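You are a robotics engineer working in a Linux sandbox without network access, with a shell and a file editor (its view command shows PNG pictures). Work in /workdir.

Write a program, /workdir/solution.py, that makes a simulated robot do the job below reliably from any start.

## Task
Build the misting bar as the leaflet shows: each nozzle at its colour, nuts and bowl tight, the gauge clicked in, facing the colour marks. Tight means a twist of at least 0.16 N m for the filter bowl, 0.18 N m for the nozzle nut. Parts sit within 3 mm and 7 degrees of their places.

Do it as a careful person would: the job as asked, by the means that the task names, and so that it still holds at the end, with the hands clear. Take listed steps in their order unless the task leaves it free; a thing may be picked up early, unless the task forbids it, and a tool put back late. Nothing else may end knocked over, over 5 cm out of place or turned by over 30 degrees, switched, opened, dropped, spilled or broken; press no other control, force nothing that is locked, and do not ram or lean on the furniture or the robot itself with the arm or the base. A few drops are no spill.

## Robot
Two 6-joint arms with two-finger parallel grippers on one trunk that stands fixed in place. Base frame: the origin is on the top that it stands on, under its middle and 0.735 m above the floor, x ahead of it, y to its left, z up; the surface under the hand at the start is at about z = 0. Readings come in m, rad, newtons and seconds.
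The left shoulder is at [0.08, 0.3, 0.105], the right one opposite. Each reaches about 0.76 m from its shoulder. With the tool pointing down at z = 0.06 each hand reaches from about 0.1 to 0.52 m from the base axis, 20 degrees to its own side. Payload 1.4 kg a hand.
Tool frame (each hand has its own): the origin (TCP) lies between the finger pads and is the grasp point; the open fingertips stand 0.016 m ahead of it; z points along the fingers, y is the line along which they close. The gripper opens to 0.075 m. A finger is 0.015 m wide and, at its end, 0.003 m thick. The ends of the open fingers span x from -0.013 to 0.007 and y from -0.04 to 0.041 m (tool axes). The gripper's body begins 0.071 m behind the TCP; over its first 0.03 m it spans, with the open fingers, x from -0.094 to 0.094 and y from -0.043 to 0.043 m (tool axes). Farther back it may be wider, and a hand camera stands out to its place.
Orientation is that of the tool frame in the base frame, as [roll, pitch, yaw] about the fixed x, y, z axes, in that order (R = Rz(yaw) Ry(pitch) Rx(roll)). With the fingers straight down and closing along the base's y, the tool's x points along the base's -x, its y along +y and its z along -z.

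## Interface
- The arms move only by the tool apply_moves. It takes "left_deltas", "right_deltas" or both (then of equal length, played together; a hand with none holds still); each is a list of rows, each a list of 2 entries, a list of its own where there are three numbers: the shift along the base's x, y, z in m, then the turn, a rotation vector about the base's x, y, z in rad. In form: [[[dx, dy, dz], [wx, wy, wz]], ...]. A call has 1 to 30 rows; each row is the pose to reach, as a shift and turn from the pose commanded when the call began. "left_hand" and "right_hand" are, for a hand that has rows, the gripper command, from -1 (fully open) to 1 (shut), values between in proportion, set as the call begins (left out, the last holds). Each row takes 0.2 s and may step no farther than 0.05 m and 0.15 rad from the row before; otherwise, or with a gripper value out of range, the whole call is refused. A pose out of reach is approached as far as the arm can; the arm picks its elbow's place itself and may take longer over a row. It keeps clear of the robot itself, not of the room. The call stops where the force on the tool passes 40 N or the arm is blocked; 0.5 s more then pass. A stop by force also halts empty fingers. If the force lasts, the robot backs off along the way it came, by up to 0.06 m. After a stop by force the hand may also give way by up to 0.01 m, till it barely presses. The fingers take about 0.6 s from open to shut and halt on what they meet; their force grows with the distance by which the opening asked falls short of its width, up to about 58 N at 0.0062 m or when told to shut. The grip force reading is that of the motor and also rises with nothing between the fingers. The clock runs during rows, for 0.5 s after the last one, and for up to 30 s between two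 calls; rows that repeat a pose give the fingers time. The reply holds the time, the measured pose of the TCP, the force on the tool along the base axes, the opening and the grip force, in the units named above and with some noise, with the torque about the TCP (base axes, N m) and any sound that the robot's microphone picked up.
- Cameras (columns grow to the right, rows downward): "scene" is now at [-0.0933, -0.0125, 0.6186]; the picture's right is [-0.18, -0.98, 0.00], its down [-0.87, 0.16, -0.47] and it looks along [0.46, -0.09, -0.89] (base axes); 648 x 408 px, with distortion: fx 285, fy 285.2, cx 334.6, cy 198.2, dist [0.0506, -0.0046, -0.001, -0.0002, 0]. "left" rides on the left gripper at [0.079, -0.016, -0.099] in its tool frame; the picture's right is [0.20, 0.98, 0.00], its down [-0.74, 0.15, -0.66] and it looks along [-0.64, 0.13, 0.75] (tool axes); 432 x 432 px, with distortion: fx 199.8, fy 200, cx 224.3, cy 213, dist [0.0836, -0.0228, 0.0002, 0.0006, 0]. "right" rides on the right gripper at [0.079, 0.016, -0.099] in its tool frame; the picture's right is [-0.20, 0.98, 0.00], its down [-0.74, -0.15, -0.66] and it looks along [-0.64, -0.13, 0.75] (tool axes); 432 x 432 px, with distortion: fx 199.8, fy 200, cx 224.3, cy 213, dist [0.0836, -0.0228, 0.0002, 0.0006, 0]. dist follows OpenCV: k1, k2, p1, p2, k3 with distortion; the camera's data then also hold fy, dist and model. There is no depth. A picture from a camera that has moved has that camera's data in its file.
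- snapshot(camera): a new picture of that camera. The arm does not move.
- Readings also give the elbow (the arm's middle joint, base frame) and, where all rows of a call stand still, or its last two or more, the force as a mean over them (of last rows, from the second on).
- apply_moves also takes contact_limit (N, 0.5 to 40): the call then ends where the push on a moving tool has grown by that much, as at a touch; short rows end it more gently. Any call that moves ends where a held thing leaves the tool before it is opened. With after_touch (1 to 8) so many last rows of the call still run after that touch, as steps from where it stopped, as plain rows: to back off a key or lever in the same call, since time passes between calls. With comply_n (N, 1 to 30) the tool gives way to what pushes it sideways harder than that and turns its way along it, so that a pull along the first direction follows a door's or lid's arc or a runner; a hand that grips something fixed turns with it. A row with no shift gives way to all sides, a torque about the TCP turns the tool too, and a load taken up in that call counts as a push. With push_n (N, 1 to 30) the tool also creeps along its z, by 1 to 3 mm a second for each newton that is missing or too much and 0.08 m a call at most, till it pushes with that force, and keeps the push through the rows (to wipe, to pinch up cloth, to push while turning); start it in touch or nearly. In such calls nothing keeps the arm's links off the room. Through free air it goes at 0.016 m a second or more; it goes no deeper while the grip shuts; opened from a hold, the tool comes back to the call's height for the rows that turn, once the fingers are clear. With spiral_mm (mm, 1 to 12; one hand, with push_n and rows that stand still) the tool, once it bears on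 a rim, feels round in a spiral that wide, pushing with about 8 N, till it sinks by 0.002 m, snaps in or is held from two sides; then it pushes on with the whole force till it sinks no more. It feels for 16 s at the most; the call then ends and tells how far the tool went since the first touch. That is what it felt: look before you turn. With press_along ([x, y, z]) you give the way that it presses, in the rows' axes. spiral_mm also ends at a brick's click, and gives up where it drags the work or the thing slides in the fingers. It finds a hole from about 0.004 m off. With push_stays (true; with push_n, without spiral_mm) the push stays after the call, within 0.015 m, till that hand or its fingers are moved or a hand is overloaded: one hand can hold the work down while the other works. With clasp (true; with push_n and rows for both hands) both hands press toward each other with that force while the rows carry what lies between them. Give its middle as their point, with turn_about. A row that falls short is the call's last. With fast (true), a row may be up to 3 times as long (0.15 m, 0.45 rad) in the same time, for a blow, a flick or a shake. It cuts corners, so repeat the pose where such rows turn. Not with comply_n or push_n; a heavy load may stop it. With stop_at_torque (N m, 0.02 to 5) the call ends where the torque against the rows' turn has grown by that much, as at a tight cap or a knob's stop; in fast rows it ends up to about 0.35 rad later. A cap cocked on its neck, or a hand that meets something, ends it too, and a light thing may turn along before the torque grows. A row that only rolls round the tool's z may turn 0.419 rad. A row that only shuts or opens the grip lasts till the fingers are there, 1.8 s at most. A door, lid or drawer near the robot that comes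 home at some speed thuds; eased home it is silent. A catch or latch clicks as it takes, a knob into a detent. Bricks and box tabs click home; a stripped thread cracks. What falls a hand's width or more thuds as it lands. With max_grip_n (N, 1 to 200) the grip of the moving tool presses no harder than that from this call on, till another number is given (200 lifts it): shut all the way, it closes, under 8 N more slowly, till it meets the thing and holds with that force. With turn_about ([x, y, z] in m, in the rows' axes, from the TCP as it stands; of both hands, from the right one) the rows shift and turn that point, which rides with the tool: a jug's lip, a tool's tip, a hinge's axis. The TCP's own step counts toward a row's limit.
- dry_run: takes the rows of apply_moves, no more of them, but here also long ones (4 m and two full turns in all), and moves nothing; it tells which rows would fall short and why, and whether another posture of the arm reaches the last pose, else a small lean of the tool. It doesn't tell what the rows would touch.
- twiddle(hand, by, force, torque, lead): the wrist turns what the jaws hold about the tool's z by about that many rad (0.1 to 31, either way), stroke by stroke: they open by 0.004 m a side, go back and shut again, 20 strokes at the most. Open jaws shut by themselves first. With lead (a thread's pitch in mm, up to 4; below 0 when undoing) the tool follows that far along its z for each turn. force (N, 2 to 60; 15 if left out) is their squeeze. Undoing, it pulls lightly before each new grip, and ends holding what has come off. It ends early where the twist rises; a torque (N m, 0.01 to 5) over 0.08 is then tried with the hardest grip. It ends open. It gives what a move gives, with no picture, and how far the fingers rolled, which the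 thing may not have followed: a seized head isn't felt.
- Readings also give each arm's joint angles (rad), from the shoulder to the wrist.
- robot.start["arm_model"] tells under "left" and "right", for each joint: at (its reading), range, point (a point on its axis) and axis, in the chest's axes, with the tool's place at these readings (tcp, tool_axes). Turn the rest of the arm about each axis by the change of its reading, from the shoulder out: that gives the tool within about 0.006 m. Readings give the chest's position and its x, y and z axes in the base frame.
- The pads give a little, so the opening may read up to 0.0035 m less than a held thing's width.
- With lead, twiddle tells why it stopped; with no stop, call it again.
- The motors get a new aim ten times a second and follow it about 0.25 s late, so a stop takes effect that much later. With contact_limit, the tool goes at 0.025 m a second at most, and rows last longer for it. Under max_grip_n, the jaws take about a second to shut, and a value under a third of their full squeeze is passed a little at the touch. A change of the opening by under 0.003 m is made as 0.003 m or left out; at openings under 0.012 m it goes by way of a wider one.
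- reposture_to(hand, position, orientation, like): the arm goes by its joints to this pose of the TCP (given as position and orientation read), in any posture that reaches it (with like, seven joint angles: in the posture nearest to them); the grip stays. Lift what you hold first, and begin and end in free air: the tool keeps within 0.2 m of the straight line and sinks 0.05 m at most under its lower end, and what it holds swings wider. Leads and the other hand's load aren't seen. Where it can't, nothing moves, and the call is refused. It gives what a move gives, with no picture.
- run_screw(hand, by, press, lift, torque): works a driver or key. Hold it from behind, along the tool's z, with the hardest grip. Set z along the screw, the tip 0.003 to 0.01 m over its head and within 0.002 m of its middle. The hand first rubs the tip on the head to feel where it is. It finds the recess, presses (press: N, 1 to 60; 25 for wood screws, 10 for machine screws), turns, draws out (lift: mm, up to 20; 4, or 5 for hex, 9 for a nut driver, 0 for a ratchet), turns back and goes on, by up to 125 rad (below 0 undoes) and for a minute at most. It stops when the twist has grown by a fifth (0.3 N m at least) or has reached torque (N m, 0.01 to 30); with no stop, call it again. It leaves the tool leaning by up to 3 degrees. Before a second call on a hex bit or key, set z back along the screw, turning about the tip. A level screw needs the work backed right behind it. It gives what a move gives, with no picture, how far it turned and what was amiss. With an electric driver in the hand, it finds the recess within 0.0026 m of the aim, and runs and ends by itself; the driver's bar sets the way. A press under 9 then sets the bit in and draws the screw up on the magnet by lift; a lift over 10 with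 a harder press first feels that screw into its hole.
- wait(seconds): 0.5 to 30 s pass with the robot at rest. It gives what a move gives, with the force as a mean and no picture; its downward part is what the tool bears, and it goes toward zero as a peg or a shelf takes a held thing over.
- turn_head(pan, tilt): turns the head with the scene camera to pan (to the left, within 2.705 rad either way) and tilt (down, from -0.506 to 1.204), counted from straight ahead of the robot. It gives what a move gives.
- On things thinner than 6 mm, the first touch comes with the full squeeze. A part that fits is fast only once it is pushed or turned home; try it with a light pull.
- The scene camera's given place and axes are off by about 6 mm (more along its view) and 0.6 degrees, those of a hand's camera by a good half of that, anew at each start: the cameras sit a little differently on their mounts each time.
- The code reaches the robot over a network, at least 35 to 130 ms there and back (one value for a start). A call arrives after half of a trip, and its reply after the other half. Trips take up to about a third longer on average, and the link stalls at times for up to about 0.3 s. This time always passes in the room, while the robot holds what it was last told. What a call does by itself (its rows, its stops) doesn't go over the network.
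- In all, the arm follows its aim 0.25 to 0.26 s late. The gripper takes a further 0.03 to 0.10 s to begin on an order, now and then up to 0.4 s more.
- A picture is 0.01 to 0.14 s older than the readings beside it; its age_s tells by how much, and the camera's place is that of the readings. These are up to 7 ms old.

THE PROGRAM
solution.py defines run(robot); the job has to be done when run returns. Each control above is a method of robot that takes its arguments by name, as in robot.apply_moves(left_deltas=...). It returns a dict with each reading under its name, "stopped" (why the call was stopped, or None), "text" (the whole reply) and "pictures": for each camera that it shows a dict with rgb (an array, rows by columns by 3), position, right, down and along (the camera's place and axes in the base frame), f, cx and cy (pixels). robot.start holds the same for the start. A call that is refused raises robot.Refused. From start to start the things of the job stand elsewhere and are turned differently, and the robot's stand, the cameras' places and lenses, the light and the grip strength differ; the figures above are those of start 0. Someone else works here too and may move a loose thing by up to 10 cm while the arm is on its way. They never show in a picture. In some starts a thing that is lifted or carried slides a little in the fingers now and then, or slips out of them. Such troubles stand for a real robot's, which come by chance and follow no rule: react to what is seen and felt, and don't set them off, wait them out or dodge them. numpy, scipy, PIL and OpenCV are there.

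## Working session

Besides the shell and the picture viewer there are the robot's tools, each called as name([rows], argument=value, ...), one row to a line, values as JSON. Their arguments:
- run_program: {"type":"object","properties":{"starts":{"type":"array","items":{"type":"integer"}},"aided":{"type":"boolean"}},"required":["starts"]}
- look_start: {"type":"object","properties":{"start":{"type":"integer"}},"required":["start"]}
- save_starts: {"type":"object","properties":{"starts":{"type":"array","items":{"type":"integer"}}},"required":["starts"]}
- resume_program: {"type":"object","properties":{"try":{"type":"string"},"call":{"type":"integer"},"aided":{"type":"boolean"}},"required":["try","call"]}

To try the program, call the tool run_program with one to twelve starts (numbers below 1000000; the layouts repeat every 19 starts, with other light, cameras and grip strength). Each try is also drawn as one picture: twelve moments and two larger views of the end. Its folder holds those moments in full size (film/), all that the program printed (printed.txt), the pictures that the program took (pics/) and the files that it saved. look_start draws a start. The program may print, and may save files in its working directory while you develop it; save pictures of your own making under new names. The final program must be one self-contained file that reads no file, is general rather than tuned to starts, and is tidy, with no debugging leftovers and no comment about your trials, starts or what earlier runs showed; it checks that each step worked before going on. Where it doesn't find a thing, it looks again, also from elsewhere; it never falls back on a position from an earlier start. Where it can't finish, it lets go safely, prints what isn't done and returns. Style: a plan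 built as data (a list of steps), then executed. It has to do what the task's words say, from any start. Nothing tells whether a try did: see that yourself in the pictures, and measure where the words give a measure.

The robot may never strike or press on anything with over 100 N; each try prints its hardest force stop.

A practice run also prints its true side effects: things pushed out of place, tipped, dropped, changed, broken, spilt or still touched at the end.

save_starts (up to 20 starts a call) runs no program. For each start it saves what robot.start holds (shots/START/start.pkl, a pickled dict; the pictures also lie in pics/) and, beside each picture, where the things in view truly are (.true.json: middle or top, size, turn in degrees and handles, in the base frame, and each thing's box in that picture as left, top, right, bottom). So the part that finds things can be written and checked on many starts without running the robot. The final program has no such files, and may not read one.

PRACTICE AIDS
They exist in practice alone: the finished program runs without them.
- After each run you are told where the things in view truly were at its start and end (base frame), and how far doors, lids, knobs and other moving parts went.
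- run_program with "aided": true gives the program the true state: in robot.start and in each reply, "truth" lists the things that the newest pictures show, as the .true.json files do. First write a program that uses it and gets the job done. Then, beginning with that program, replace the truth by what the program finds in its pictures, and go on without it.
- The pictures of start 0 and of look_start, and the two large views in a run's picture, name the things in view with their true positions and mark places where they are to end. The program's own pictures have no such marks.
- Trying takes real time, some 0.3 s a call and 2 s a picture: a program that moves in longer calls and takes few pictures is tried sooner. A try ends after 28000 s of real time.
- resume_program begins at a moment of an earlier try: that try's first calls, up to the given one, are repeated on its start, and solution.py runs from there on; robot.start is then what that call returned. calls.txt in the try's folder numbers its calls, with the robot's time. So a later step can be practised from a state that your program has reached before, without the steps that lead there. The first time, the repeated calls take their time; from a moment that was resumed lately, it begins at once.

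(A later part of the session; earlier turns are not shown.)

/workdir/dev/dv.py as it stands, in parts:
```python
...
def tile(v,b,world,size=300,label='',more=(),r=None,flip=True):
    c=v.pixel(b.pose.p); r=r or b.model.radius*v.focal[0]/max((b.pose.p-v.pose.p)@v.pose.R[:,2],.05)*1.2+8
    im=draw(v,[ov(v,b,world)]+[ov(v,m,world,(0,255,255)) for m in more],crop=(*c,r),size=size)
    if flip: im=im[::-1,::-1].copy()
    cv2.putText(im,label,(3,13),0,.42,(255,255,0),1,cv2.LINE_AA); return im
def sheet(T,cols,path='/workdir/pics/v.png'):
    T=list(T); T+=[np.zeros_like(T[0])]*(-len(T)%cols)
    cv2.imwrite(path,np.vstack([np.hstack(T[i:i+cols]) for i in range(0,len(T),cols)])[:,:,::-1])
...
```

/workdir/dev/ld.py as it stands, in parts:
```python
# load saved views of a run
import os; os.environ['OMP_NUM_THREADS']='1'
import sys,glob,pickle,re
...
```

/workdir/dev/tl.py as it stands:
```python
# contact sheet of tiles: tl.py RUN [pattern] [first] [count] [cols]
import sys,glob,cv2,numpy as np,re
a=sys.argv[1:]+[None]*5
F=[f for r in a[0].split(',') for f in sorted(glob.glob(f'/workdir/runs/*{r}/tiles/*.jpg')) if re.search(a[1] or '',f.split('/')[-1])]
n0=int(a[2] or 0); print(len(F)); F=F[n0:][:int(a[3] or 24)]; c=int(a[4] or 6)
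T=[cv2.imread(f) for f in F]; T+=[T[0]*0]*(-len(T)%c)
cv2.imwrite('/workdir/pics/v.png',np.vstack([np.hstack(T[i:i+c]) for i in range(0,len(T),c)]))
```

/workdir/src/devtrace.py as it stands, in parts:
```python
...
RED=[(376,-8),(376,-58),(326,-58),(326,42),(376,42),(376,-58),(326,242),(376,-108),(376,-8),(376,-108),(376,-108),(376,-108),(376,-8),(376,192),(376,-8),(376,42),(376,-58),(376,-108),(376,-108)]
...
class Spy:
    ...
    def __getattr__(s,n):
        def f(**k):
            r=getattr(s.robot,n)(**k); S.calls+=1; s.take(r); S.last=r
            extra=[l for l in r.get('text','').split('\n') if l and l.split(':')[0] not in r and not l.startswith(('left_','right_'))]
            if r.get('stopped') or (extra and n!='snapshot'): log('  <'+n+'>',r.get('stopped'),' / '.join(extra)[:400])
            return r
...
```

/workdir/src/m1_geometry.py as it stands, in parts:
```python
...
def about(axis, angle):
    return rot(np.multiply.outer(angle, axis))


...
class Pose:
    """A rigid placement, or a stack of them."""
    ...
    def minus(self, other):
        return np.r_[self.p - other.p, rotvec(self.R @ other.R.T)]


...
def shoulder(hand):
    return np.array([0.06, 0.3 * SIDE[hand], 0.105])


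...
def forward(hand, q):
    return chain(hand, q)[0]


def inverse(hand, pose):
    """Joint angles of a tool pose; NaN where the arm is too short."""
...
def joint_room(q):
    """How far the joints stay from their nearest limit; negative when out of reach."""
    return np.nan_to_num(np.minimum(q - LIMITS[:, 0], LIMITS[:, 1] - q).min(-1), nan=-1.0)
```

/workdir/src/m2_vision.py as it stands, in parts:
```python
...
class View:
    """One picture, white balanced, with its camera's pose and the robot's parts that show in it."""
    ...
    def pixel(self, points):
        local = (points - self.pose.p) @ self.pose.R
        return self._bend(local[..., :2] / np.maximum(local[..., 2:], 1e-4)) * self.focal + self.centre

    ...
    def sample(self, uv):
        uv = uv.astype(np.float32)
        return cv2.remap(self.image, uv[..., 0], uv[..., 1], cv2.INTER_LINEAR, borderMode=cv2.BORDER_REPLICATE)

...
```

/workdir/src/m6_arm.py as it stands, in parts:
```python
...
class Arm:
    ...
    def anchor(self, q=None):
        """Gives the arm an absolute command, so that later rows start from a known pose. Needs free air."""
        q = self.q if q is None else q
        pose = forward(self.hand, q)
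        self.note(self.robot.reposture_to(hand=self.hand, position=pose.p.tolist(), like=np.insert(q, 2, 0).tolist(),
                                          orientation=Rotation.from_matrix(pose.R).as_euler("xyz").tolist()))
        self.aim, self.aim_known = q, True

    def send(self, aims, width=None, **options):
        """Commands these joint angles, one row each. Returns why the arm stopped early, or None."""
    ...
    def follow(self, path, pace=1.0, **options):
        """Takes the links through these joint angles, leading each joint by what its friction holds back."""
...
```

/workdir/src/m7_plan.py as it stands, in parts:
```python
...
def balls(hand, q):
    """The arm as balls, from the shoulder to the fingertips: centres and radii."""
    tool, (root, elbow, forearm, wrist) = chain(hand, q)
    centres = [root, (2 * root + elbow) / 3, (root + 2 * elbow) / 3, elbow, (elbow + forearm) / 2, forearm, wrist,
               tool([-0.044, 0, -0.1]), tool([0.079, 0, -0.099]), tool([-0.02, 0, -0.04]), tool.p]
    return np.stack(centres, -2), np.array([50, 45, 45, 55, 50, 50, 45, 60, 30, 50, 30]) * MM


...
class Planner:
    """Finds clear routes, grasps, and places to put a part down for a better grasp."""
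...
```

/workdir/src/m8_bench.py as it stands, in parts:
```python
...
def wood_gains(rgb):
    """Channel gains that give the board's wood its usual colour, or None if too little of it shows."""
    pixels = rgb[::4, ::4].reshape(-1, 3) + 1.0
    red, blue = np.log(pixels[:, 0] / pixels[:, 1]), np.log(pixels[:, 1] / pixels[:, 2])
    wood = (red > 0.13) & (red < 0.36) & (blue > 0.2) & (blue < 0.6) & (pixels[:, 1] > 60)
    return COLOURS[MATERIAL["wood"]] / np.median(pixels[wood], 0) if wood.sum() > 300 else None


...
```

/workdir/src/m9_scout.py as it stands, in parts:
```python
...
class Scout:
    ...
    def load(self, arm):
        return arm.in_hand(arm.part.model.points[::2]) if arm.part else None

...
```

```bash
cd /workdir && grep -vE "\] (cal|found)" runs/009_start0/log.txt | cut -c1-330 | head -120; cat runs/009_start7/calls.txt | tail -8
```

```text
[0 0s c1] bar [375.5 -16.6  -0. ] [ 0.    -0.    -0.153] ('red', 'yellow', 'green', 'blue')
[28 59s c10] rig [ 0.868 -0.391 -1.106 -0.122  2.541 -1.5  ] [  0.5 -11.9   0.1   0.8   0.2  -4.4] [-0.297  0.063 -0.012] [-0.4  0.3 -1.4]
[52 111s c17] rig [-0.789 -0.267 -1.119  3.259 -1.863  1.205] [12.5 -9.  -3.1  1.8 -0.7 -3.7] [0.093 0.019 0.025] [-0.9  0.  -2.6]
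[52 111s c26] missing []
[52 111s c26] ===== screen 128.1
[52 111s c26] left tilt -14.999999999999998 style 1 [ 0.824 -0.143  2.23   0.809  1.571  0.161]
[54 125s c26] recheck 1.45 screen [224.  117.6  35.4] tip 1 | err [ 2.  -1.4 -0.6] tilt 0 yaw -11.0 true [222. 119.  36.]
[57 129s c26]   trim [ 0.9 -2.4] [3, 5] [-0.5 -0.9] [5] [-0.3 -0.1]
[58 130s c26] pick at [ 0.  -0.6 -0.9] [0.416 0.924 2.442]
[59 132s c26] gripped 0.0222 0.022600000000000002
[61 134s c26] held 0.55 113 [-1.9  0.2  0.2] [-0.2 -3.1  0.1] w 0.0222
[61 134s c26]    screen [223.4 117.6  69.9] tip 7 | err [ 2.4 -1.4 -0.1] tilt 3 yaw -14.0 true [221. 119.  70.]
[64 138s c27] held 0.81 82 [-0.3 -0.1  0.6] [ 0.2 -2.1 -0.1] w 0.0222
[64 138s c27]    screen [374.6 120.9 107.6] tip 2 | err [ 1.6 -0.1 -2.4] tilt 4 yaw -2.0 true [373. 121. 110.]
[64 138s c27] bar 0.81 780 [-0.2 -0.5 -0.4] [ 0.044  0.007 -0.095]
[64 138s c27] hover [-0.5  0.9  2.6] tip 1.8
[72 144s c27]   trim [ 0.6 -1. ] [3, 5] [-0.6 -0.1] [5] [-1.2  0.4] [3, 5] [-1.2  0.8] [3] [ 0.4 -0.3] [5] [ 0.9 -0.5] [3] [ 0.8 -0.6] [3, 5] [-0.9  0.5] [3] [-1.3  0.5]
[73 146s c27] down [ 0.9 -0.6 -2. ] [-2.8  3.5 -1. ] [ 0.773  0.984 -0.425  0.699  0.564  1.   ]
[74 146s c27] held 0.61 59 [ 0.5 -0.1 -0.1] [ 0.1  0.4 -0.1] w 0.0222
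[74 146s c27]    screen [375.3 119.2 103.1] tip 1 | err [ 1.3 -0.8 -2.9] tilt 5 yaw -1.0 true [374. 120. 106.]
[74 146s c27] bar 0.79 767 [-0.1 -0.6 -0.4] [ 0.058  0.014 -0.097]
[76 147s c27] held 0.72 73 [-0.1 -0.  -0.1] [ 0.1 -0.1 -0. ] w 0.0222
[76 147s c27]    screen [374.8 120.  105. ] tip 1 | err [ 0.8  0.  -2. ] tilt 5 yaw -1.0 true [374. 120. 107.]
[76 147s c27] bar 0.79 759 [ 0.1 -0.3  0.1] [ 0.015 -0.007 -0.09 ]
[76 147s c27] hover [-1.  -0.1 -0.5] tip 0.9
[77 148s c27]   trim [1.  0.1] [3, 5] [0.2 0.2]
[78 150s c27] down [ 0.9 -0.7 -3.1] [-4.1  2.9 -1.7] [ 0.682  1.    -0.421 -0.491  0.494 -0.763]
[79 150s c27] held 0.62 60 [ 0.2 -0.1 -0.1] [ 0.2  0.1 -0.1] w 0.0222
[79 150s c27]    screen [376.2 119.5 102.1] tip 1 | err [ 1.2 -0.5 -2.9] tilt 5 yaw -1.0 true [375. 120. 105.]
[79 150s c27] bar 0.78 774 [-0.2 -0.6 -0.5] [ 0.006  0.009 -0.053]
[82 153s c27] sunk 4.4 [ 0.6 -1.   4.4] [-4.9  2.9  4.3] [ 0.562  1.    -0.551 -0.141  0.463 -0.633]
[83 153s c28] held 0.61 69 [ 2.1 -0.1 -0.3] [ 0.1  2.1 -0. ] w 0.0222
[83 153s c28]    screen [375.6 119.2  93. ] tip 3 | err [-0.4  0.2 -3. ] tilt 6 yaw -2.0 true [376. 119.  96.]
[86 156s c28] after screen [375.4 120.4  90.7] tip 1 | err [ 0.4  0.4 -4.3] tilt 0 yaw -1.0 true [375. 120.  95.]
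[86 156s c28] [ -0.3 128.2  64.2]
[86 156s c28] ===== strainer -168
[86 156s c28] right tilt -25.0 style 1 [1.333 0.755 1.126 0.761 1.627 0.035]
[89 164s c28] recheck 0.53 strainer [202.3 199.7  19.3] tip 0 | err [ 0.3 -0.3 -0.7] tilt 0 yaw 98.0 true [202. 200.  20.]
[89 164s c28] again 1.53 strainer [204.7 204.1  19.4] tip 1 | err [ 2.7  4.1 -0.6] tilt 0 yaw 98.0 true [202. 200.  20.]
[93 168s c28]   trim [0.3 1.7] [3, 5] [0.4 1.1] [3] [-0.4 -0.9] [3, 5] [ 0.  -0.7]
[95 170s c28] pick at [-0.4 -0.7  0.5] [-0.214  0.47  -0.104]
[96 172s c28] gripped 0.0162 0.0178
[98 174s c28] held 0.22 117 [ 0.5 -0.1  0.6] [-0.  -3.6  0. ] w 0.0162
[98 174s c28]    strainer [207.2 202.1  43.4] tip 5 | err [ 2.2  2.1 -0.6] tilt 0 yaw 95.0 true [205. 200.  44.]
[101 179s c28] held 0.21 80 [ 0.5 -0.1  0.3] [ 0.   0.  -0.1] w 0.0162
[101 179s c28]    strainer [ 375.6 -176.4   89.4] tip 0 | err [ 3.6  1.6 -4.6] tilt 1 yaw 47.0 true [ 372. -178.   94.]
[101 179s c29] bar 0.86 794 [ 0.3  0.2 -0.7] [ 0.144 -0.04   0.002]
[101 179s c29] hover [-0.5 -0.5  1.1] tip 0.2
[109 185s c29]   trim [0.6 0.5] [3, 5] [0.2 0.7] [3, 5] [-1.2  0.1] [3, 5] [-0.9 -0.8] [3, 5] [-1.  -0.7] [3, 5] [0.8 0.6] [3, 5] [1.4 0.5] [3] [-0.9 -0.6] [3, 5] [-1.3 -0.7]
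[110 187s c29] down [ 0.5  0.4 -4.5] [-5.1 -1.4 -2.5] [-0.769  0.739 -1.     1.    -0.688 -0.818]
[111 187s c29] held 0.19 71 [0.5 0.  0.4] [ 0.  -0.2 -0. ] w 0.0162
[111 187s c29]    strainer [ 377.1 -176.2   83.1] tip 1 | err [ 4.1  1.8 -5.9] tilt 2 yaw 46.0 true [ 373. -178.   89.]
[111 187s c29] bar 0.84 798 [ 0.2  0.1 -0.8] [ 0.116 -0.038 -0.017]
[114 190s c29] sunk 2.2 [1.9 1.5 6.2] [-3.4 -1.3  1.1] [-0.516  1.    -0.393  0.858 -0.277 -0.692]
[115 190s c29] held 0.16 68 [0.7 0.  0.3] [ 0.  -0.5 -0. ] w 0.0162
[115 190s c29]    strainer [ 378.3 -175.1   77.4] tip 2 | err [ 3.3  1.9 -5.6] tilt 3 yaw 46.0 true [ 375. -177.   83.]
[118 193s c29] after strainer [ 376.4 -176.4   72.6] tip 1 | err [ 1.4 -0.4 -1.4] tilt 0 yaw 46.0 true [ 375. -176.   74.]
[118 193s c29] [   0.2 -168.4   62.2]
[118 193s c29] ===== blue nozzle -168
[118 193s c29] right tilt -10.0 style 1 [ 0.014 -0.18   2.342  0.76   1.605 -0.055]
[120 196s c29] recheck 1.27 blue nozzle [ 280.5 -301.8   24.3] tip 1 | err [ 1.5  0.2 -0.7] tilt 0 yaw -166.0 true [ 279. -302.   25.]
[122 198s c29]   trim [2.6 0.5] [3, 5] [-0.1  0.7]
[123 199s c29] pick at [-0.9 -0.2 -2.8] [ 0.188  1.314 -0.675]
[124 201s c29] gripped 0.0168 0.0117
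[126 204s c29] Traceback (most recent call last):
  File "solution.py", line 44, in run
    if isinstance(job,tuple): done(s,*do(s,*job))
                                      ~~^^^^^^^^
  File "solution.py", line 12, in do
    s.pick(arm,part,tool,G.width[g],force)
    ~~~~~~^^^^^^^^^^^^^^^^^^^^^^^^^^^^^^^^
  File "/workdir/src/ma_hands.py", line 54, in pick
    raise Setback(f"the fingers missed the {part.kind.name}")
m6_arm.Setback: the fingers missed the blue nozzle

[126 204s c29] ===== nut -168
[126 204s c30] right tilt -10.0 style 1 [0.162 0.104 2.085 0.722 1.652 0.214]
[128 206s c30] recheck 1.82 nut [ 353.5 -256.4   19. ] tip 0 | err [ 1.5  0.6 -1. ] tilt 0 yaw 88.0 true [ 352. -257.   20.]
[131 209s c30]   trim [ 3.4 -0.5] [3, 5] [ 0.6 -0.9] [3, 5] [-0.6  0.1]
[132 210s c30] pick at [ 0.5 -0.1 -1.3] [-0.232  0.576  2.631]
[133 213s c30] gripped 0.0282 0.0285
[135 214s c30] held 0.89 131 [-0.1 -0.2 -1. ] [-0.1  0.4  0. ] w 0.0282
[135 214s c30]    nut [ 352.7 -255.9   55.4] tip 2 | err [1.7 0.1 0.4] tilt 2 yaw 85.0 true [ 351. -256.   55.]
[138 218s c30] held 0.84 98 [ 0.2 -0.  -0.1] [ 0.   0.3 -0. ] w 0.0282
[138 218s c30]    nut [ 374.9 -177.1  124.4] tip 0 | err [ 1.9  0.9 -0.6] tilt 1 yaw 110.0 true [ 373. -178.  125.]
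[138 218s c30] bar 0.82 714 [ 0.4  0.6 -0.6] [ 0.08  -0.031  0.184]
[138 218s c30] hover [-1.6 -1.8  4.3] tip 0.5
[146 225s c30]   trim [1.4 1.7] [3, 5] [0.7 1.3] [3, 5] [-1.7 -0.4] [3, 5] [-1.7 -1. ] [3, 5] [1.7 0.5] [3, 5] [ 0.4 -0.1] [3, 5] [-0.1 -0.4] [5] [-0.5 -0.1] [3, 5] [-1.2 -1.3]
[147 227s c30] down [ 1.   1.  -3.7] [-2.3 -1.2 -0.3] [ 0.907  1.    -0.717  0.753  0.813  0.721]
[148 227s c30] held 0.85 105 [-0. -0. -0.] [-0.  -0.1 -0. ] w 0.0282
[148 227s c30]    nut [ 377.6 -174.6  115.9] tip 2 | err [ 1.6  0.4 -0.1] tilt 1 yaw 109.0 true [ 376. -175.  116.]
[148 227s c30] bar 0.82 706 [ 0.6  0.5 -0.9] [ 0.096 -0.032  0.13 ]
[149 229s c31] sunk 0.3 [0.7 1.1 0.3] [-3.4 -1.8 -0.7] [ 0.683  1.    -0.946  0.945  0.678  0.59 ]
[150 229s c31] held 0.87 126 [ 0.1  0.  -0.3] [ 0.1 -0.4 -0. ] w 0.0282
[150 229s c31]    nut [ 377.6 -174.1  100.2] tip 4 | err [1.6 0.9 0.2] tilt 4 yaw 109.0 true [ 376. -175.  100.]
[151 229s c31] bar 0.82 696 [ 0.8  0.8 -0.7] [ 0.086 -0.031  0.149]
[153 231s c31]   trim [ 0.  -0.6] [5] [ 0.3 -0.5] [5] [-0.  0.]
[154 232s c31] nut down [ 0.  -0.7 85. ] [-4.6 -3.4 -2.5] [ 0.633  0.874 -0.808  0.704  0.599 -0.662]
[155 234s c31] nut down [-1.  -0.8 80.3] [-5.5 -4.2 -2.1] [ 0.577  0.572 -0.575  0.266  0.63  -0.625]
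[156 235s c31] nut down [-0.3 -0.6 78.5] [-5.5 -2.5 -0.8] [ 0.814  1.    -0.639  0.529  0.83  -0.648]
[157 236s c31] nut down [-1.2 -0.4 76. ] [-3.6 -2.3 -1. ] [ 0.619  1.    -0.531  0.272  0.856 -0.541]
[158 238s c31] nut down [-1.4 -0.2 75.8] [-3.2 -2.5  3. ] [ 0.561  1.     0.187 -0.539  0.866 -0.57 ]
[159 239s c31] nut down [-1.2 -0.1 75.6] [-4.4 -2.1  4.8] [ 0.54   1.     0.553 -0.9    0.883 -0.447]
[160 239s c31] held 0.62 133 [-0.5  0.  -0.2] [-0.2 -5.8  0. ] w 0.0285
[160 239s c31]    nut [ 376.2 -175.2   85. ] tip 2 | err [ 1.2  0.8 -1. ] tilt 0 yaw 111.0 true [ 375. -176.   86.]
[161 273s c31]   <twiddle> the arm has no room for the strokes 
[161 273s c31] twiddle [-0.6  5.6 65.1] [0.295 0.206 1.761 1.131 1.625 1.715] [4.3 2.4 0.4] [-0.03 -0.06  0.08] 0.0282
[162 273s c31] tw nut [ 377.6 -175.3   86.5] tip 1 | err [2.6 0.7 1.5] tilt 0 yaw -1.0 true [ 375. -176.   85.]
[163 335s c31] twiddle [ 2.5  7.1 34. ] [0.307 0.184 1.916 0.987 1.617 2.044] [-0.5  0.9  2.8] [-0.02  0.07  0.05] 0.0747
[164 335s c31] tw nut [ 378.5 -175.7   85.1] tip 1 | err [3.5 0.3 0.1] tilt 0 yaw -2.0 true [ 375. -176.   85.]
[165 365s c31]   <twiddle> the arm has no room for the strokes 
[165 365s c31] twiddle [ 2.9  5.8 25. ] [0.302 0.22  1.908 0.989 1.617 2.042] [5.7 2.2 0. ] [-0.08  0.07  0.16] 0.033
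[166 365s c31] tw nut [ 376.7 -175.2   84.8] tip 0 | err [ 1.7  0.8 -0.2] tilt 0 yaw -2.0 true [ 375. -176.   85.]
[167 429s c32] twiddle [ 6.3  7.6 24.4] [0.291 0.216 1.921 0.96  1.591 2.043] [-0.6  0.   1.1] [0.   0.04 0.06] 0.075
[168 429s c32] tw nut [ 376.9 -175.2   84.1] tip 0 | err [ 0.9  0.8 -0.9] tilt 0 yaw -2.0 true [ 376. -176.   85.]
[169 460s c32]   <twiddle> the arm has no room for the strokes 
[169 460s c32] twiddle [ 3.3 12.8 21.4] [0.292 0.234 1.916 0.963 1.564 2.02 ] [4.6 1.  1.4] [0.12 0.16 0.31] 0.033
[170 460s c32] tw nut [ 376.8 -175.2   84.4] tip 0 | err [ 0.8  0.8 -0.6] tilt 0 yaw -2.0 true [ 376. -176.   85.]
[172 464s c32] ===== strainer 0
[172 464s c32] left tilt -20.0 style 1 [ 0.227 -0.168  2.338  0.629  1.574  0.138]
13 28.4 s snapshot
14 33.5 s apply_moves
15 33.6 s snapshot
16 38.9 s apply_moves
17 39.0 s snapshot
18 42.2 s apply_moves
19 42.2 s snapshot
20 45.6 s apply_moves
```

View /workdir/runs/009_start7/film.png

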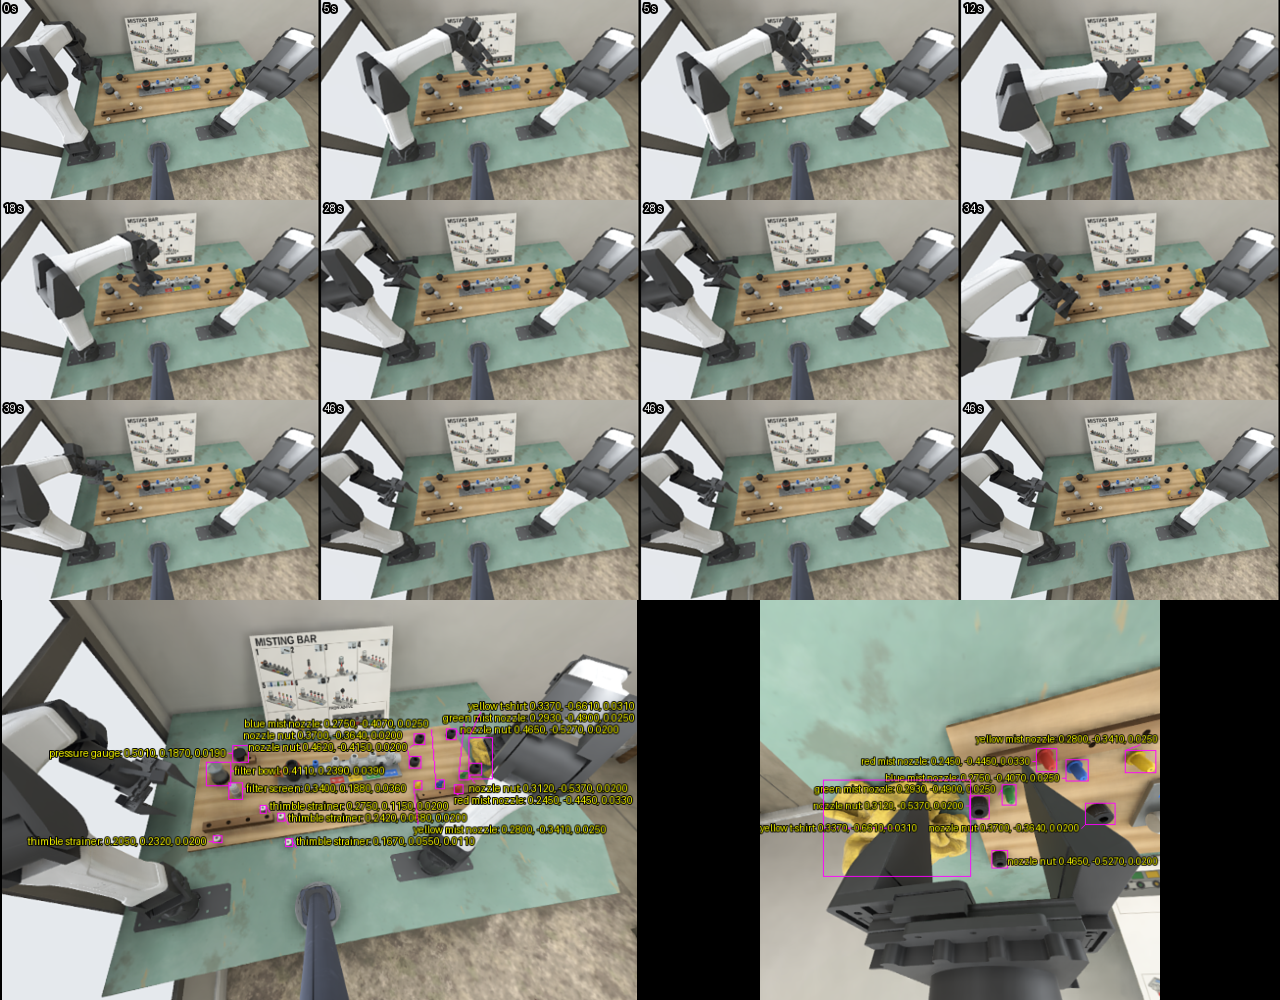

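```bash
cd /workdir; python3 dev/tl.py 009_start0 'recheck|held|hover|down|after' 0 30
```

```text
31
```

View /workdir/pics/v.png

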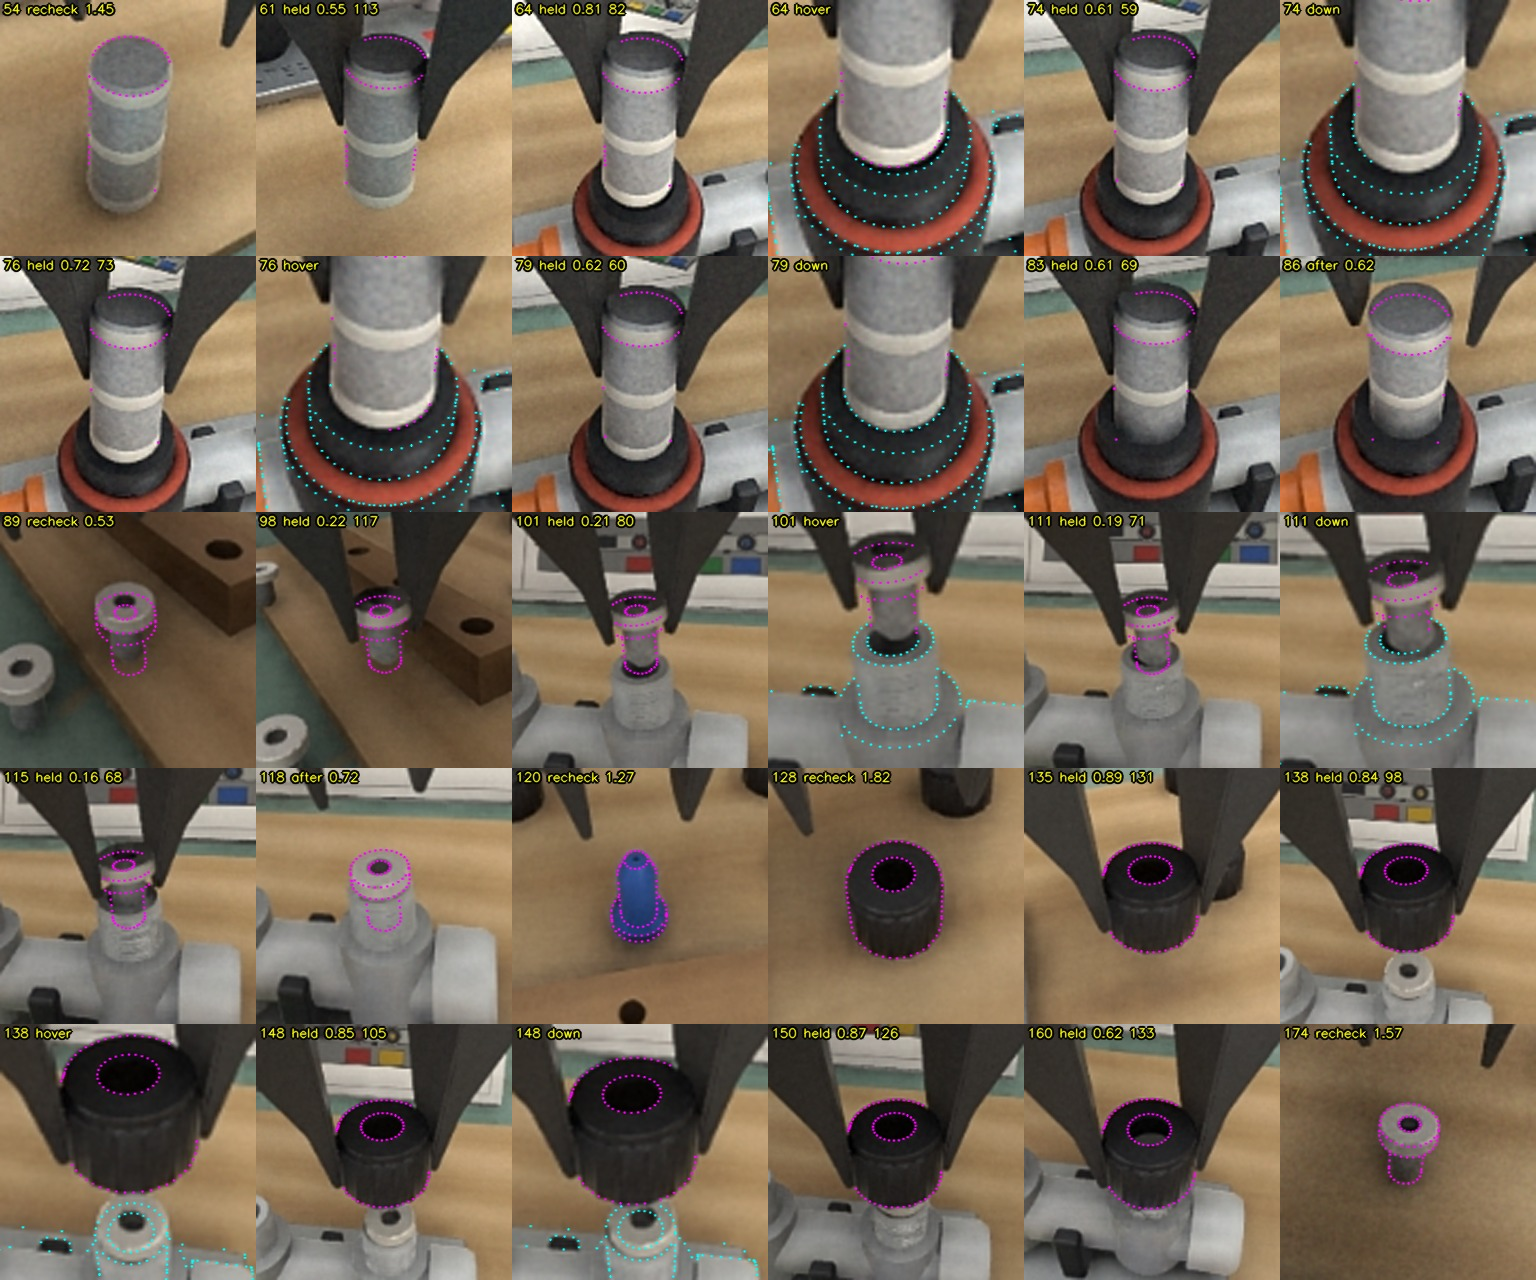

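```bash
cd /workdir && python3 - <<'E'
import pickle,numpy as np
np.set_printoptions(precision=1,suppress=True,linewidth=200)
sg=np.array([1,1,1,-1,1,-1])
for r in ('007_start0','007_start3'):
    O=pickle.load(open(f'runs/{r}/servo.pkl','rb'))
    print(r)
    for t in 'abcde':
        L=np.array([(o[1]-o[2])*sg for o in O if o[0]==t])*1e3; print(t,L.mean(0),L.std(0))
    F=[o for o in O if o[0][0]=='f']
    for j in (0,1,3,4,5):
        print('J',j+1,' | '.join(' '.join('%4.1f'%((o[1]-o[2])[j]*sg[j]*1e3) for o in F[k:k+7]) for k in range(0,28,7)))
    P=[o for o in O if o[0][0]=='p']
    for k in range(0,len(P),4): print(P[k+1][0],[((o[2]-P[k][2])*sg*1e3)[[0,1,3,4,5]] for o in P[k+1:k+4]])
E
```

```text
007_start0
a [10.6 15.3 26.  27.9 17.6 16.3] [3.5 3.  5.  3.4 1.8 2.7]
b [ 7.9 16.8 15.8 15.9 14.  14.5] [1.7 3.9 5.4 3.2 1.2 1.6]
c [10.4 14.  13.5 11.6 14.9 10.1] [1.9 3.  5.5 3.  1.6 2.4]
d [ 2.4  2.6 -2.1  3.7  3.7  0.5] [2.  2.6 7.8 4.2 1.5 2.1]
e [ 6.4 18.6  6.  10.1 12.4 14.3] [2.1 5.8 9.  4.8 2.5 2. ]
J 1  5.8  7.8  7.7  8.6  9.0 10.3 11.1 | 13.5 12.7 12.0 12.9 10.1 10.9 12.1 | 10.7 12.2 11.8 13.3 10.7 12.6 10.8 | 11.3 12.5  9.5 11.8 13.4 12.3 10.9
J 2 16.3 16.9 16.5 18.3 19.5 18.2 19.8 | 16.7 15.9 16.5 18.6 19.1 19.8 21.2 | 12.9 15.2 11.6 13.8 14.2 13.1 10.8 | 17.0 16.5 18.1 18.9 17.8 20.1 19.9
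J 4 16.4 13.3 13.4 15.6 13.0 12.9  9.4 | 14.9 13.0 12.6 12.6 10.6  9.8  9.2 | 13.4 10.5 10.7  8.8  9.8  7.1  9.8 | 13.2 11.3 10.2  8.9  8.0  5.7  7.8
J 5 14.5 13.7 12.7 12.2 14.7 14.3 15.9 | 16.0 16.3 14.7 12.2 11.5 13.6 12.5 | 15.7 15.8 15.8 17.4 16.6 18.7 16.7 | 15.8 12.4 12.2 14.3 12.8 13.9 13.2
J 6 15.6 14.0 16.2 11.8 13.4  8.6  9.9 |  9.4  7.2 10.9 12.5 10.3 11.5  8.4 | 13.2 12.7  9.1 10.7  9.7  9.9 12.1 | 11.6 11.4  9.5 11.1  6.6  7.2 10.0
p0.2 [array([0. , 0. , 5. , 1.8, 3.5]), array([ 0.5, -0.6,  7.5,  3.7,  5. ]), array([0.3, 0.3, 6.5, 3.7, 5.1])]
p0.4 [array([0.4, 5.1, 6.8, 3.8, 3. ]), array([0.2, 5.7, 6.7, 3.5, 6.7]), array([ 0.1, 12.5,  6.5,  5.4,  6.9])]
p0.6 [array([6.7, 6.6, 5. , 6.7, 3.8]), array([7.8, 6.9, 4.4, 7.7, 3.7]), array([7.5, 6.7, 4.7, 8.7, 4. ])]
p0.8 [array([5.7, 8.4, 6.7, 8.5, 6.7]), array([ 4.1,  8.9,  6.5, 10.4,  7.3]), array([ 4.3, 12.2,  7.6, 11.2, 10.6])]
p1.0 [array([4.8, 7.8, 8. , 7.3, 8.6]), array([ 5. ,  9.2,  7.6,  9.1, 12. ]), array([ 8.8,  9.9,  7.4, 10.6, 11.6])]
p1.3 [array([ 3.8, 13.4, 11.8, 13.6, 13.1]), array([ 3.6, 13.8, 13.1, 14.8, 15.8]), array([ 3.8, 13.8, 12.9, 15.9, 16.1])]
007_start3
a [ 9.6 18.3 17.  22.4 19.  17.8] [5.1 8.  3.7 5.3 1.5 6.1]
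b [ 9.3 18.8  7.9 13.9 15.7 15.4] [2.5 2.9 4.9 3.  0.8 2.5]
c [ 5.9 18.1 11.4 14.7 12.5 16.3] [2.5 2.6 3.9 2.8 1.9 3.3]
d [ 1.2  2.1 -1.5  2.3  3.9  1.6] [2.2 1.8 4.8 2.3 1.4 2.5]
e [ 6.3 15.7  4.2  7.  13.1 14.3] [3.9 4.4 6.6 4.4 2.3 4.9]
J 1  5.5  3.2  5.2  6.7  7.3  8.8  8.9 |  7.4  7.8 10.0  7.0  6.3  4.0  6.3 |  8.3  9.2 11.7  8.9 10.3 12.8 14.8 | 10.4  5.7  7.6  9.4 10.8  6.8  8.7
J 2 21.8 13.0 15.0 17.6 19.1 12.4 14.2 | 19.3 21.2 15.7 17.3 19.6 15.0 16.4 | 15.0 17.2 18.5 15.1 17.1 12.5 12.8 |  7.1  9.9 11.5 13.5 15.8 17.2 19.5
J 4 15.4 13.8 15.6 14.2 11.6 12.3 11.1 | 14.7  9.7 11.8 13.6 11.9 11.5 13.0 | 16.6 13.5 12.5 13.2 10.7  9.6 11.1 | 22.6 17.9 16.3 16.3 15.6 12.8 13.1
J 5 15.3 12.7 14.7 16.2 11.7 11.7 13.7 | 12.5 12.1 14.7 10.8 12.7 10.4 10.4 | 13.6 12.2 15.3 11.4 12.4 15.2 17.4 | 16.5 12.3 12.9 14.4 16.5 11.5 12.0
J 6 17.3 15.7 16.7 12.7 14.6 10.2 12.1 | 15.9 16.1 10.9 10.9 13.6 14.4 15.7 | 15.1 14.1  8.8  9.5 11.6  9.7  9.7 | 16.5 14.1 14.3  9.6 10.6 12.6 14.2
p0.2 [array([3.2, 8.8, 2.9, 2.8, 2.8]), array([ 2.7, 13.5,  2.7,  2.7,  3.8]), array([ 2.5, 13.6,  2.9,  2.6,  4. ])]
p0.4 [array([2.2, 2.9, 6.4, 4.6, 4.7]), array([6.4, 3.3, 6.4, 4.1, 5.1]), array([5. , 3.4, 6.5, 4. , 5.4])]
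p0.6 [array([3.4, 1.3, 7.2, 7. , 6.6]), array([5.3, 2.5, 8.3, 7. , 6.6]), array([5.4, 2.8, 8.5, 7. , 6.6])]
p0.8 [array([1.2, 4.6, 7.6, 2.6, 4.3]), array([ 2.4,  5.3, 10.9,  7.1,  6.1]), array([ 3.4,  5.1, 10.9,  7.1,  6. ])]
p1.0 [array([6.5, 6.8, 9.2, 8.9, 7. ]), array([ 7.1, 19. ,  9.3, 10.3,  8.4]), array([ 8.1, 19. , 10.2, 10.4,  8.4])]
p1.3 [array([ 4.6, 17.5,  7.4,  9.7,  9.4]), array([ 8.3, 17.8,  9.6, 15.7, 10.6]), array([ 6.6, 17.4, 11.5, 16.5, 12.8])]
```

```bash
cd /workdir/dev && cat > g5.py <<'E'
from ld import *
T=[]
for n in (7,0,6):
    pic=pickle.load(open(f'/workdir/shots/{n}/start.pkl','rb'))['pictures']['scene']; v=View(pic,wood_gains(pic['rgb']))
    xs=np.arange(.6,-.6,-.004); ys=np.arange(.9,-1.1,-.004); G=np.stack(np.meshgrid(xs,ys,indexing='ij'),-1)+np.array(RED[n])*1e-3
    im=np.clip(v.sample(v.pixel(np.concatenate([G,G[...,:1]*0],-1))),0,255).astype(np.uint8)
    for k in range(0,500,25): im[::3,k]=(255,0,0)
    for k in range(0,300,25): im[k,::3]=(255,0,0)
    im[150]=im[:,225]=(255,255,0); T.append(im)
sheet(T,3)
E
python3 g5.py; grep -vE "\] (cal|found)" ../runs/009_start4/log.txt | cut -c1-250 | tail -32
```

```text
[53 133s c30] Traceback (most recent call last):
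  File "solution.py", line 44, in run
    if isinstance(job,tuple): done(s,*do(s,*job))
                                      ~~^^^^^^^^
  File "solution.py", line 12, in do
    s.pick(arm,part,tool,G.width[g],force)
    ~~~~~~^^^^^^^^^^^^^^^^^^^^^^^^^^^^^^^^
  File "/workdir/src/ma_hands.py", line 37, in pick
    self.travel(arm, self.raised(arm, tool, 0.025, 0.015), opening)
    ~~~~~~~~~~~^^^^^^^^^^^^^^^^^^^^^^^^^^^^^^^^^^^^^^^^^^^^^^^^^^^^
  File "/workdir/src/m9_scout.py", line 43, in travel
    raise Setback(f"the {arm.hand} arm was stopped: {stopped}")
m6_arm.Setback: the left arm was stopped: out of reach

[53 133s c30] ===== strainer -168
[53 133s c31] right tilt -20.0 style 1 [1.093 0.833 0.982 0.962 1.554 0.005]
[55 138s c31] recheck 1.37 strainer [297.2 160.3  19.4] tip 1 | err [ 2.2  3.3 -0.6] tilt 0 yaw 131.0 true [295. 157.  20.]
[57 141s c31]   trim [0.2 1.8] [3, 5] [-0.5 -0.3]
[59 143s c31] pick at [0.5 0.5 0.1] [-0.01   0.009 -0.764]
[60 146s c31] gripped 0.0163 0.0178
[62 147s c31] held 0.25 120 [-1.  -0.1 -0.1] [-0.2 -2.1  0.1] w 0.0163
[62 147s c31]    strainer [300.1 160.6  50.4] tip 4 | err [4.1 3.6 0.4] tilt 1 yaw 134.0 true [296. 157.  50.]
[62 147s c31] Traceback (most recent call last):
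  File "solution.py", line 44, in run
    if isinstance(job,tuple): done(s,*do(s,*job))
                                      ~~^^^^^^^^
  File "solution.py", line 13, in do
    bar=s.enter(arm,seat,mouth,clear)
  File "/workdir/src/ma_hands.py", line 104, in enter
    raise Setback("no way to put it")
m6_arm.Setback: no way to put it
```

View /workdir/pics/v.png

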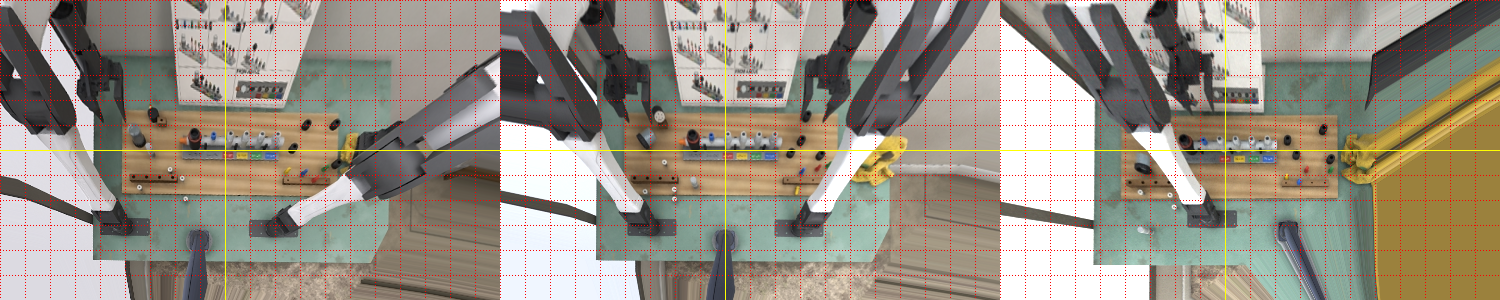

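```bash
cd /workdir
grep -E "<|=====|tilt -?[0-9.]+ style" runs/009_start4/log.txt | cut -c1-500 | head -5; python3 - <<'E'
import pickle
m=pickle.load(open('/workdir/shots/0/start.pkl','rb'))['arm_model']['left']
print([j['range'] for j in m['joints']] if 'joints' in m else m)
E
```

```text
[52 114s c30] ===== screen 128.1
[52 114s c30] left tilt 14.999999999999998 style 1 [ 1.214 -0.345  2.517  1.174  1.705 -0.669]
[53 133s c30] ===== strainer -168
[53 133s c31] right tilt -20.0 style 1 [1.093 0.833 0.982 0.962 1.554 0.005]
{'at': [0.00977, 0.43668, 0.0, 1.33937, 1.37602, 1.55666, 0.01658], 'range': [[-2.58309, 3.01942], [-1.53589, 2.05949], [0.0, 0.0], [0.03491, 3.05433], [-1.53589, 1.53589], [0.03491, 3.10669], [-2.05949, 2.05949]], 'point': [[0.06, 0.3, -0.0409], [0.08, 0.2998, 0.0], [0.08, 0.2998, 0.0], [0.1916, 0.2987, 0.2393], [0.4437, 0.2962, 0.2481], [0.4824, 0.2959, 0.1737], [0.4426, 0.2957, 0.1388]], 'axis': [[0.0, 0.0, -1.0], [0.0098, 1.0, 0.0], [0.0, 0.0, 0.0], [0.0098, 1.0, 0.0], [0.0098, 1.0, 0.0], [0.9999, -0.0098, -0.0104], [0.0106, 0.0141, 0.9998]], 'slides': [False, False, False, False, False, False, False], 'tcp': [0.3972, 0.2936, 0.0083], 'tool_axes': [[-0.9999, -0.0067, 0.0106], [-0.0069, 0.9999, -0.014], [-0.0106, -0.0141, -0.9998]]}
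```

```bash
cd /workdir && cp solution.py dev/exp_handle.py && sed -i "s/if l and l.split(':')\[0\] not in r and not l.startswith(('left_','right_'))\]/if 'reach' in l or l and l.split(':')[0] not in r and not l.startswith(('left_','right_'))]/" src/devtrace.py && cat > solution.py <<'E'
import os; os.environ['OMP_NUM_THREADS']='1'
import sys; sys.path.insert(0,'/workdir/src')
from ma_hands import *
def run(robot):
    N=int(os.getcwd().split('start')[-1]); rng=np.random.default_rng(N); h='right'
    R=Spy(robot); arm=Arm(R,h); pl=Planner([arm]); out=[]
    def post(r,z,tilt,roll,sw=.2):
        F=about(Z,sw); return inverse(h,Pose(shoulder(h)*[1,1,0]+F[:,0]*r+z*Z,F@about(Y,-tilt*DEG)@about(Z,roll*DEG)@DOWN))
    arm.anchor(post(.3,.14,10,0))
    D=[]
    while len(D)<45:
        q=post(rng.uniform(.05,.2),rng.uniform(.1,.2),rng.uniform(-35,25),rng.uniform(-115,115),rng.uniform(0,.4))
        if joint_room(q)<.03: continue
        c,r=balls(h,q); own=(norm(c[7:,None]-c[None,:3],axis=-1)-r[7:,None]-r[:3]).min()
        if not -.035<own<.04: continue
        a,b=forward(h,arm.aim),forward(h,q); d=b.minus(a)
        t=robot.dry_run(right_deltas=[[d[:3].tolist(),d[3:].tolist()]])['text']; D.append((q,own,t))
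    prof={'p1':np.linspace(1.7,.6,10),'p2':np.linspace(1.5,.6,6),'p3':np.linspace(2,.4,16),'p4':np.linspace(1.6,.6,5),'p5':np.linspace(1.3,.5,8)}
    for P in (post(.3,.13,3,10),post(.43,.135,20,-30)):
        for name,A in prof.items():
            w=A*(-1.)**np.arange(len(A))
            if name=='p2': w=np.repeat(w,2)
            for k in range(2):
                arm.follow(P+rng.uniform(-.1,.1,6)*[1,0,0,1,1,1]-np.eye(6)[1]*.1); arm.follow(P,.3); out.append(('f',arm.aim,arm.q,P))
                for j in range(3):
                    q0=arm.q; goal=q0+rng.uniform(-1,1,6)*[0,0,0,1,1,1]*(.01,.004,.004)[j]
                    arm.send(goal+np.r_[w,0][:,None]*arm.LAG*[0,0,0,1,1,1]); out.append((name,arm.aim,arm.q,q0))
                q0=arm.q; a=arm.aim.copy(); 
                A2=np.tile(a,(4,1)); A2[:,1]=q0[1]+.012+np.array([.006,.012,.016,.018]); arm.send(A2); out.append(('s',arm.aim,arm.q,q0))
                q0=arm.q; arm.send(arm.aim+np.eye(6)[1]*np.array([[.005],[.009],[.011]])); out.append(('s2',arm.aim,arm.q,q0))
    pickle.dump((out,D),open('dither.pkl','wb'))
E
```

```text
(no output)
```

run_program(starts=[4,15])

```text
start 4: the program ran to its end; ended at 296 s after 186 calls; force stops 0; side effects: none; picture: runs/010_start4/film.png
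truly, at the start (base frame, m): filter screen middle [0.143, 0.239, 0.027], turned 130.0 degrees; thimble strainer middle [0.311, 0.385, 0.02], turned 35.0 degrees; red mist nozzle middle [0.289, -0.278, 0.025], turned -117.0 degrees; thimble strainer middle [0.206, 0.153, 0.02], turned -180.0 degrees; yellow mist nozzle middle [0.217, -0.198, 0.025], turned -176.0 degrees; thimble strainer middle [0.295, 0.157, 0.02], turned 131.0 degrees; green mist nozzle middle [0.336, -0.374, 0.025], turned 175.0 degrees; thimble strainer middle [0.297, 0.242, 0.02], turned -90.0 degrees; blue mist nozzle middle [0.297, -0.225, 0.025], turned -125.0 degrees; filter bowl middle [0.386, 0.395, 0.033], turned -32.0 degrees; pressure gauge middle [0.455, 0.348, 0.019], turned -78.0 degrees; nozzle nut middle [0.355, -0.235, 0.02], turned -90.0 degrees; nozzle nut middle [0.355, -0.31, 0.02], turned -90.0 degrees; nozzle nut middle [0.498, -0.223, 0.02], turned -36.0 degrees; nozzle nut middle [0.497, -0.343, 0.02], turned -19.0 degrees; yellow t-shirt middle [0.337, -0.511, 0.031], its own corners (two of the hem, then the upper outer ends) [[0.348, -0.543, 0.009], [0.355, -0.517, 0.001], [0.423, -0.453, 0.001], [0.237, -0.538, 0.002]], the middle of its top edge [0.32, -0.467, 0.002], 21% lying open
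truly, at the end (base frame, m): filter screen middle [0.143, 0.239, 0.027], turned 130.0 degrees; thimble strainer middle [0.311, 0.385, 0.02], turned 35.0 degrees; red mist nozzle middle [0.289, -0.278, 0.025], turned -117.0 degrees; thimble strainer middle [0.206, 0.153, 0.02], turned -180.0 degrees; yellow mist nozzle middle [0.217, -0.198, 0.025], turned -176.0 degrees; thimble strainer middle [0.295, 0.157, 0.02], turned 131.0 degrees; green mist nozzle middle [0.336, -0.374, 0.025], turned 175.0 degrees; thimble strainer middle [0.297, 0.242, 0.02], turned -90.0 degrees; blue mist nozzle middle [0.297, -0.225, 0.025], turned -125.0 degrees; filter bowl middle [0.386, 0.395, 0.033], turned -32.0 degrees; pressure gauge middle [0.455, 0.348, 0.019], turned -78.0 degrees; nozzle nut middle [0.355, -0.235, 0.02], turned -90.0 degrees; nozzle nut middle [0.355, -0.31, 0.02], turned -90.0 degrees; nozzle nut middle [0.498, -0.223, 0.02], turned -36.0 degrees; nozzle nut middle [0.497, -0.343, 0.02], turned -19.0 degrees; misting bar middle [0.37, 0.034, 0.044], turned -90.0 degrees

start 15: the program ran to its end; ended at 289 s after 186 calls; force stops 0; side effects: none; picture: runs/010_start15/film.png
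truly, at the start (base frame, m): filter screen middle [0.163, 0.236, 0.011], turned -95.0 degrees; red mist nozzle middle [0.272, -0.291, 0.025], turned 19.0 degrees; thimble strainer middle [0.403, 0.367, 0.02], turned 135.0 degrees; yellow mist nozzle middle [0.28, -0.189, 0.025], turned -64.0 degrees; thimble strainer middle [0.21, 0.175, 0.02], turned -113.0 degrees; blue mist nozzle middle [0.297, -0.244, 0.025], turned -147.0 degrees; filter bowl middle [0.314, 0.373, 0.033], turned 46.0 degrees; pressure gauge middle [0.486, 0.353, 0.019], turned -26.0 degrees; nozzle nut middle [0.355, -0.235, 0.02], turned -90.0 degrees; nozzle nut middle [0.355, -0.351, 0.02], turned 127.0 degrees; nozzle nut middle [0.502, -0.254, 0.02], turned -132.0 degrees; nozzle nut middle [0.408, -0.282, 0.02], turned 162.0 degrees; yellow t-shirt middle [0.337, -0.511, 0.031], its own corners (two of the hem, then the upper outer ends) [[0.348, -0.543, 0.009], [0.355, -0.517, 0.001], [0.423, -0.453, 0.001], [0.237, -0.538, 0.002]], the middle of its top edge [0.32, -0.467, 0.002], 21% lying open; misting bar middle [0.37, 0.034, 0.044], turned -90.0 degrees; misting bar work board middle [0.355, 0.03, 0.015], turned -90.0 degrees; misting bar leaflet middle [0.645, 0.008, 0.133], turned -89.0 degrees
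truly, at the end (base frame, m): filter screen middle [0.163, 0.236, 0.011], turned -95.0 degrees; red mist nozzle middle [0.272, -0.291, 0.025], turned 19.0 degrees; thimble strainer middle [0.403, 0.367, 0.02], turned 135.0 degrees; yellow mist nozzle middle [0.28, -0.189, 0.025], turned -64.0 degrees; thimble strainer middle [0.21, 0.175, 0.02], turned -113.0 degrees; blue mist nozzle middle [0.297, -0.244, 0.025], turned -147.0 degrees; filter bowl middle [0.314, 0.373, 0.033], turned 46.0 degrees; pressure gauge middle [0.486, 0.353, 0.019], turned -26.0 degrees; nozzle nut middle [0.355, -0.235, 0.02], turned -90.0 degrees; nozzle nut middle [0.355, -0.351, 0.02], turned 127.0 degrees; nozzle nut middle [0.502, -0.254, 0.02], turned -132.0 degrees; nozzle nut middle [0.408, -0.282, 0.02], turned 162.0 degrees; misting bar middle [0.37, 0.034, 0.044], turned -90.0 degrees; misting bar leaflet middle [0.645, 0.008, 0.133], turned -89.0 degrees; misting bar work board middle [0.355, 0.03, 0.015], turned -90.0 degrees; yellow t-shirt middle [0.337, -0.511, 0.031], its own corners (two of the hem, then the upper outer ends) [[0.348, -0.543, 0.009], [0.355, -0.517, 0.001], [0.423, -0.453, 0.001], [0.237, -0.538, 0.002]], the middle of its top edge [0.32, -0.467, 0.002], 21% lying open
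```

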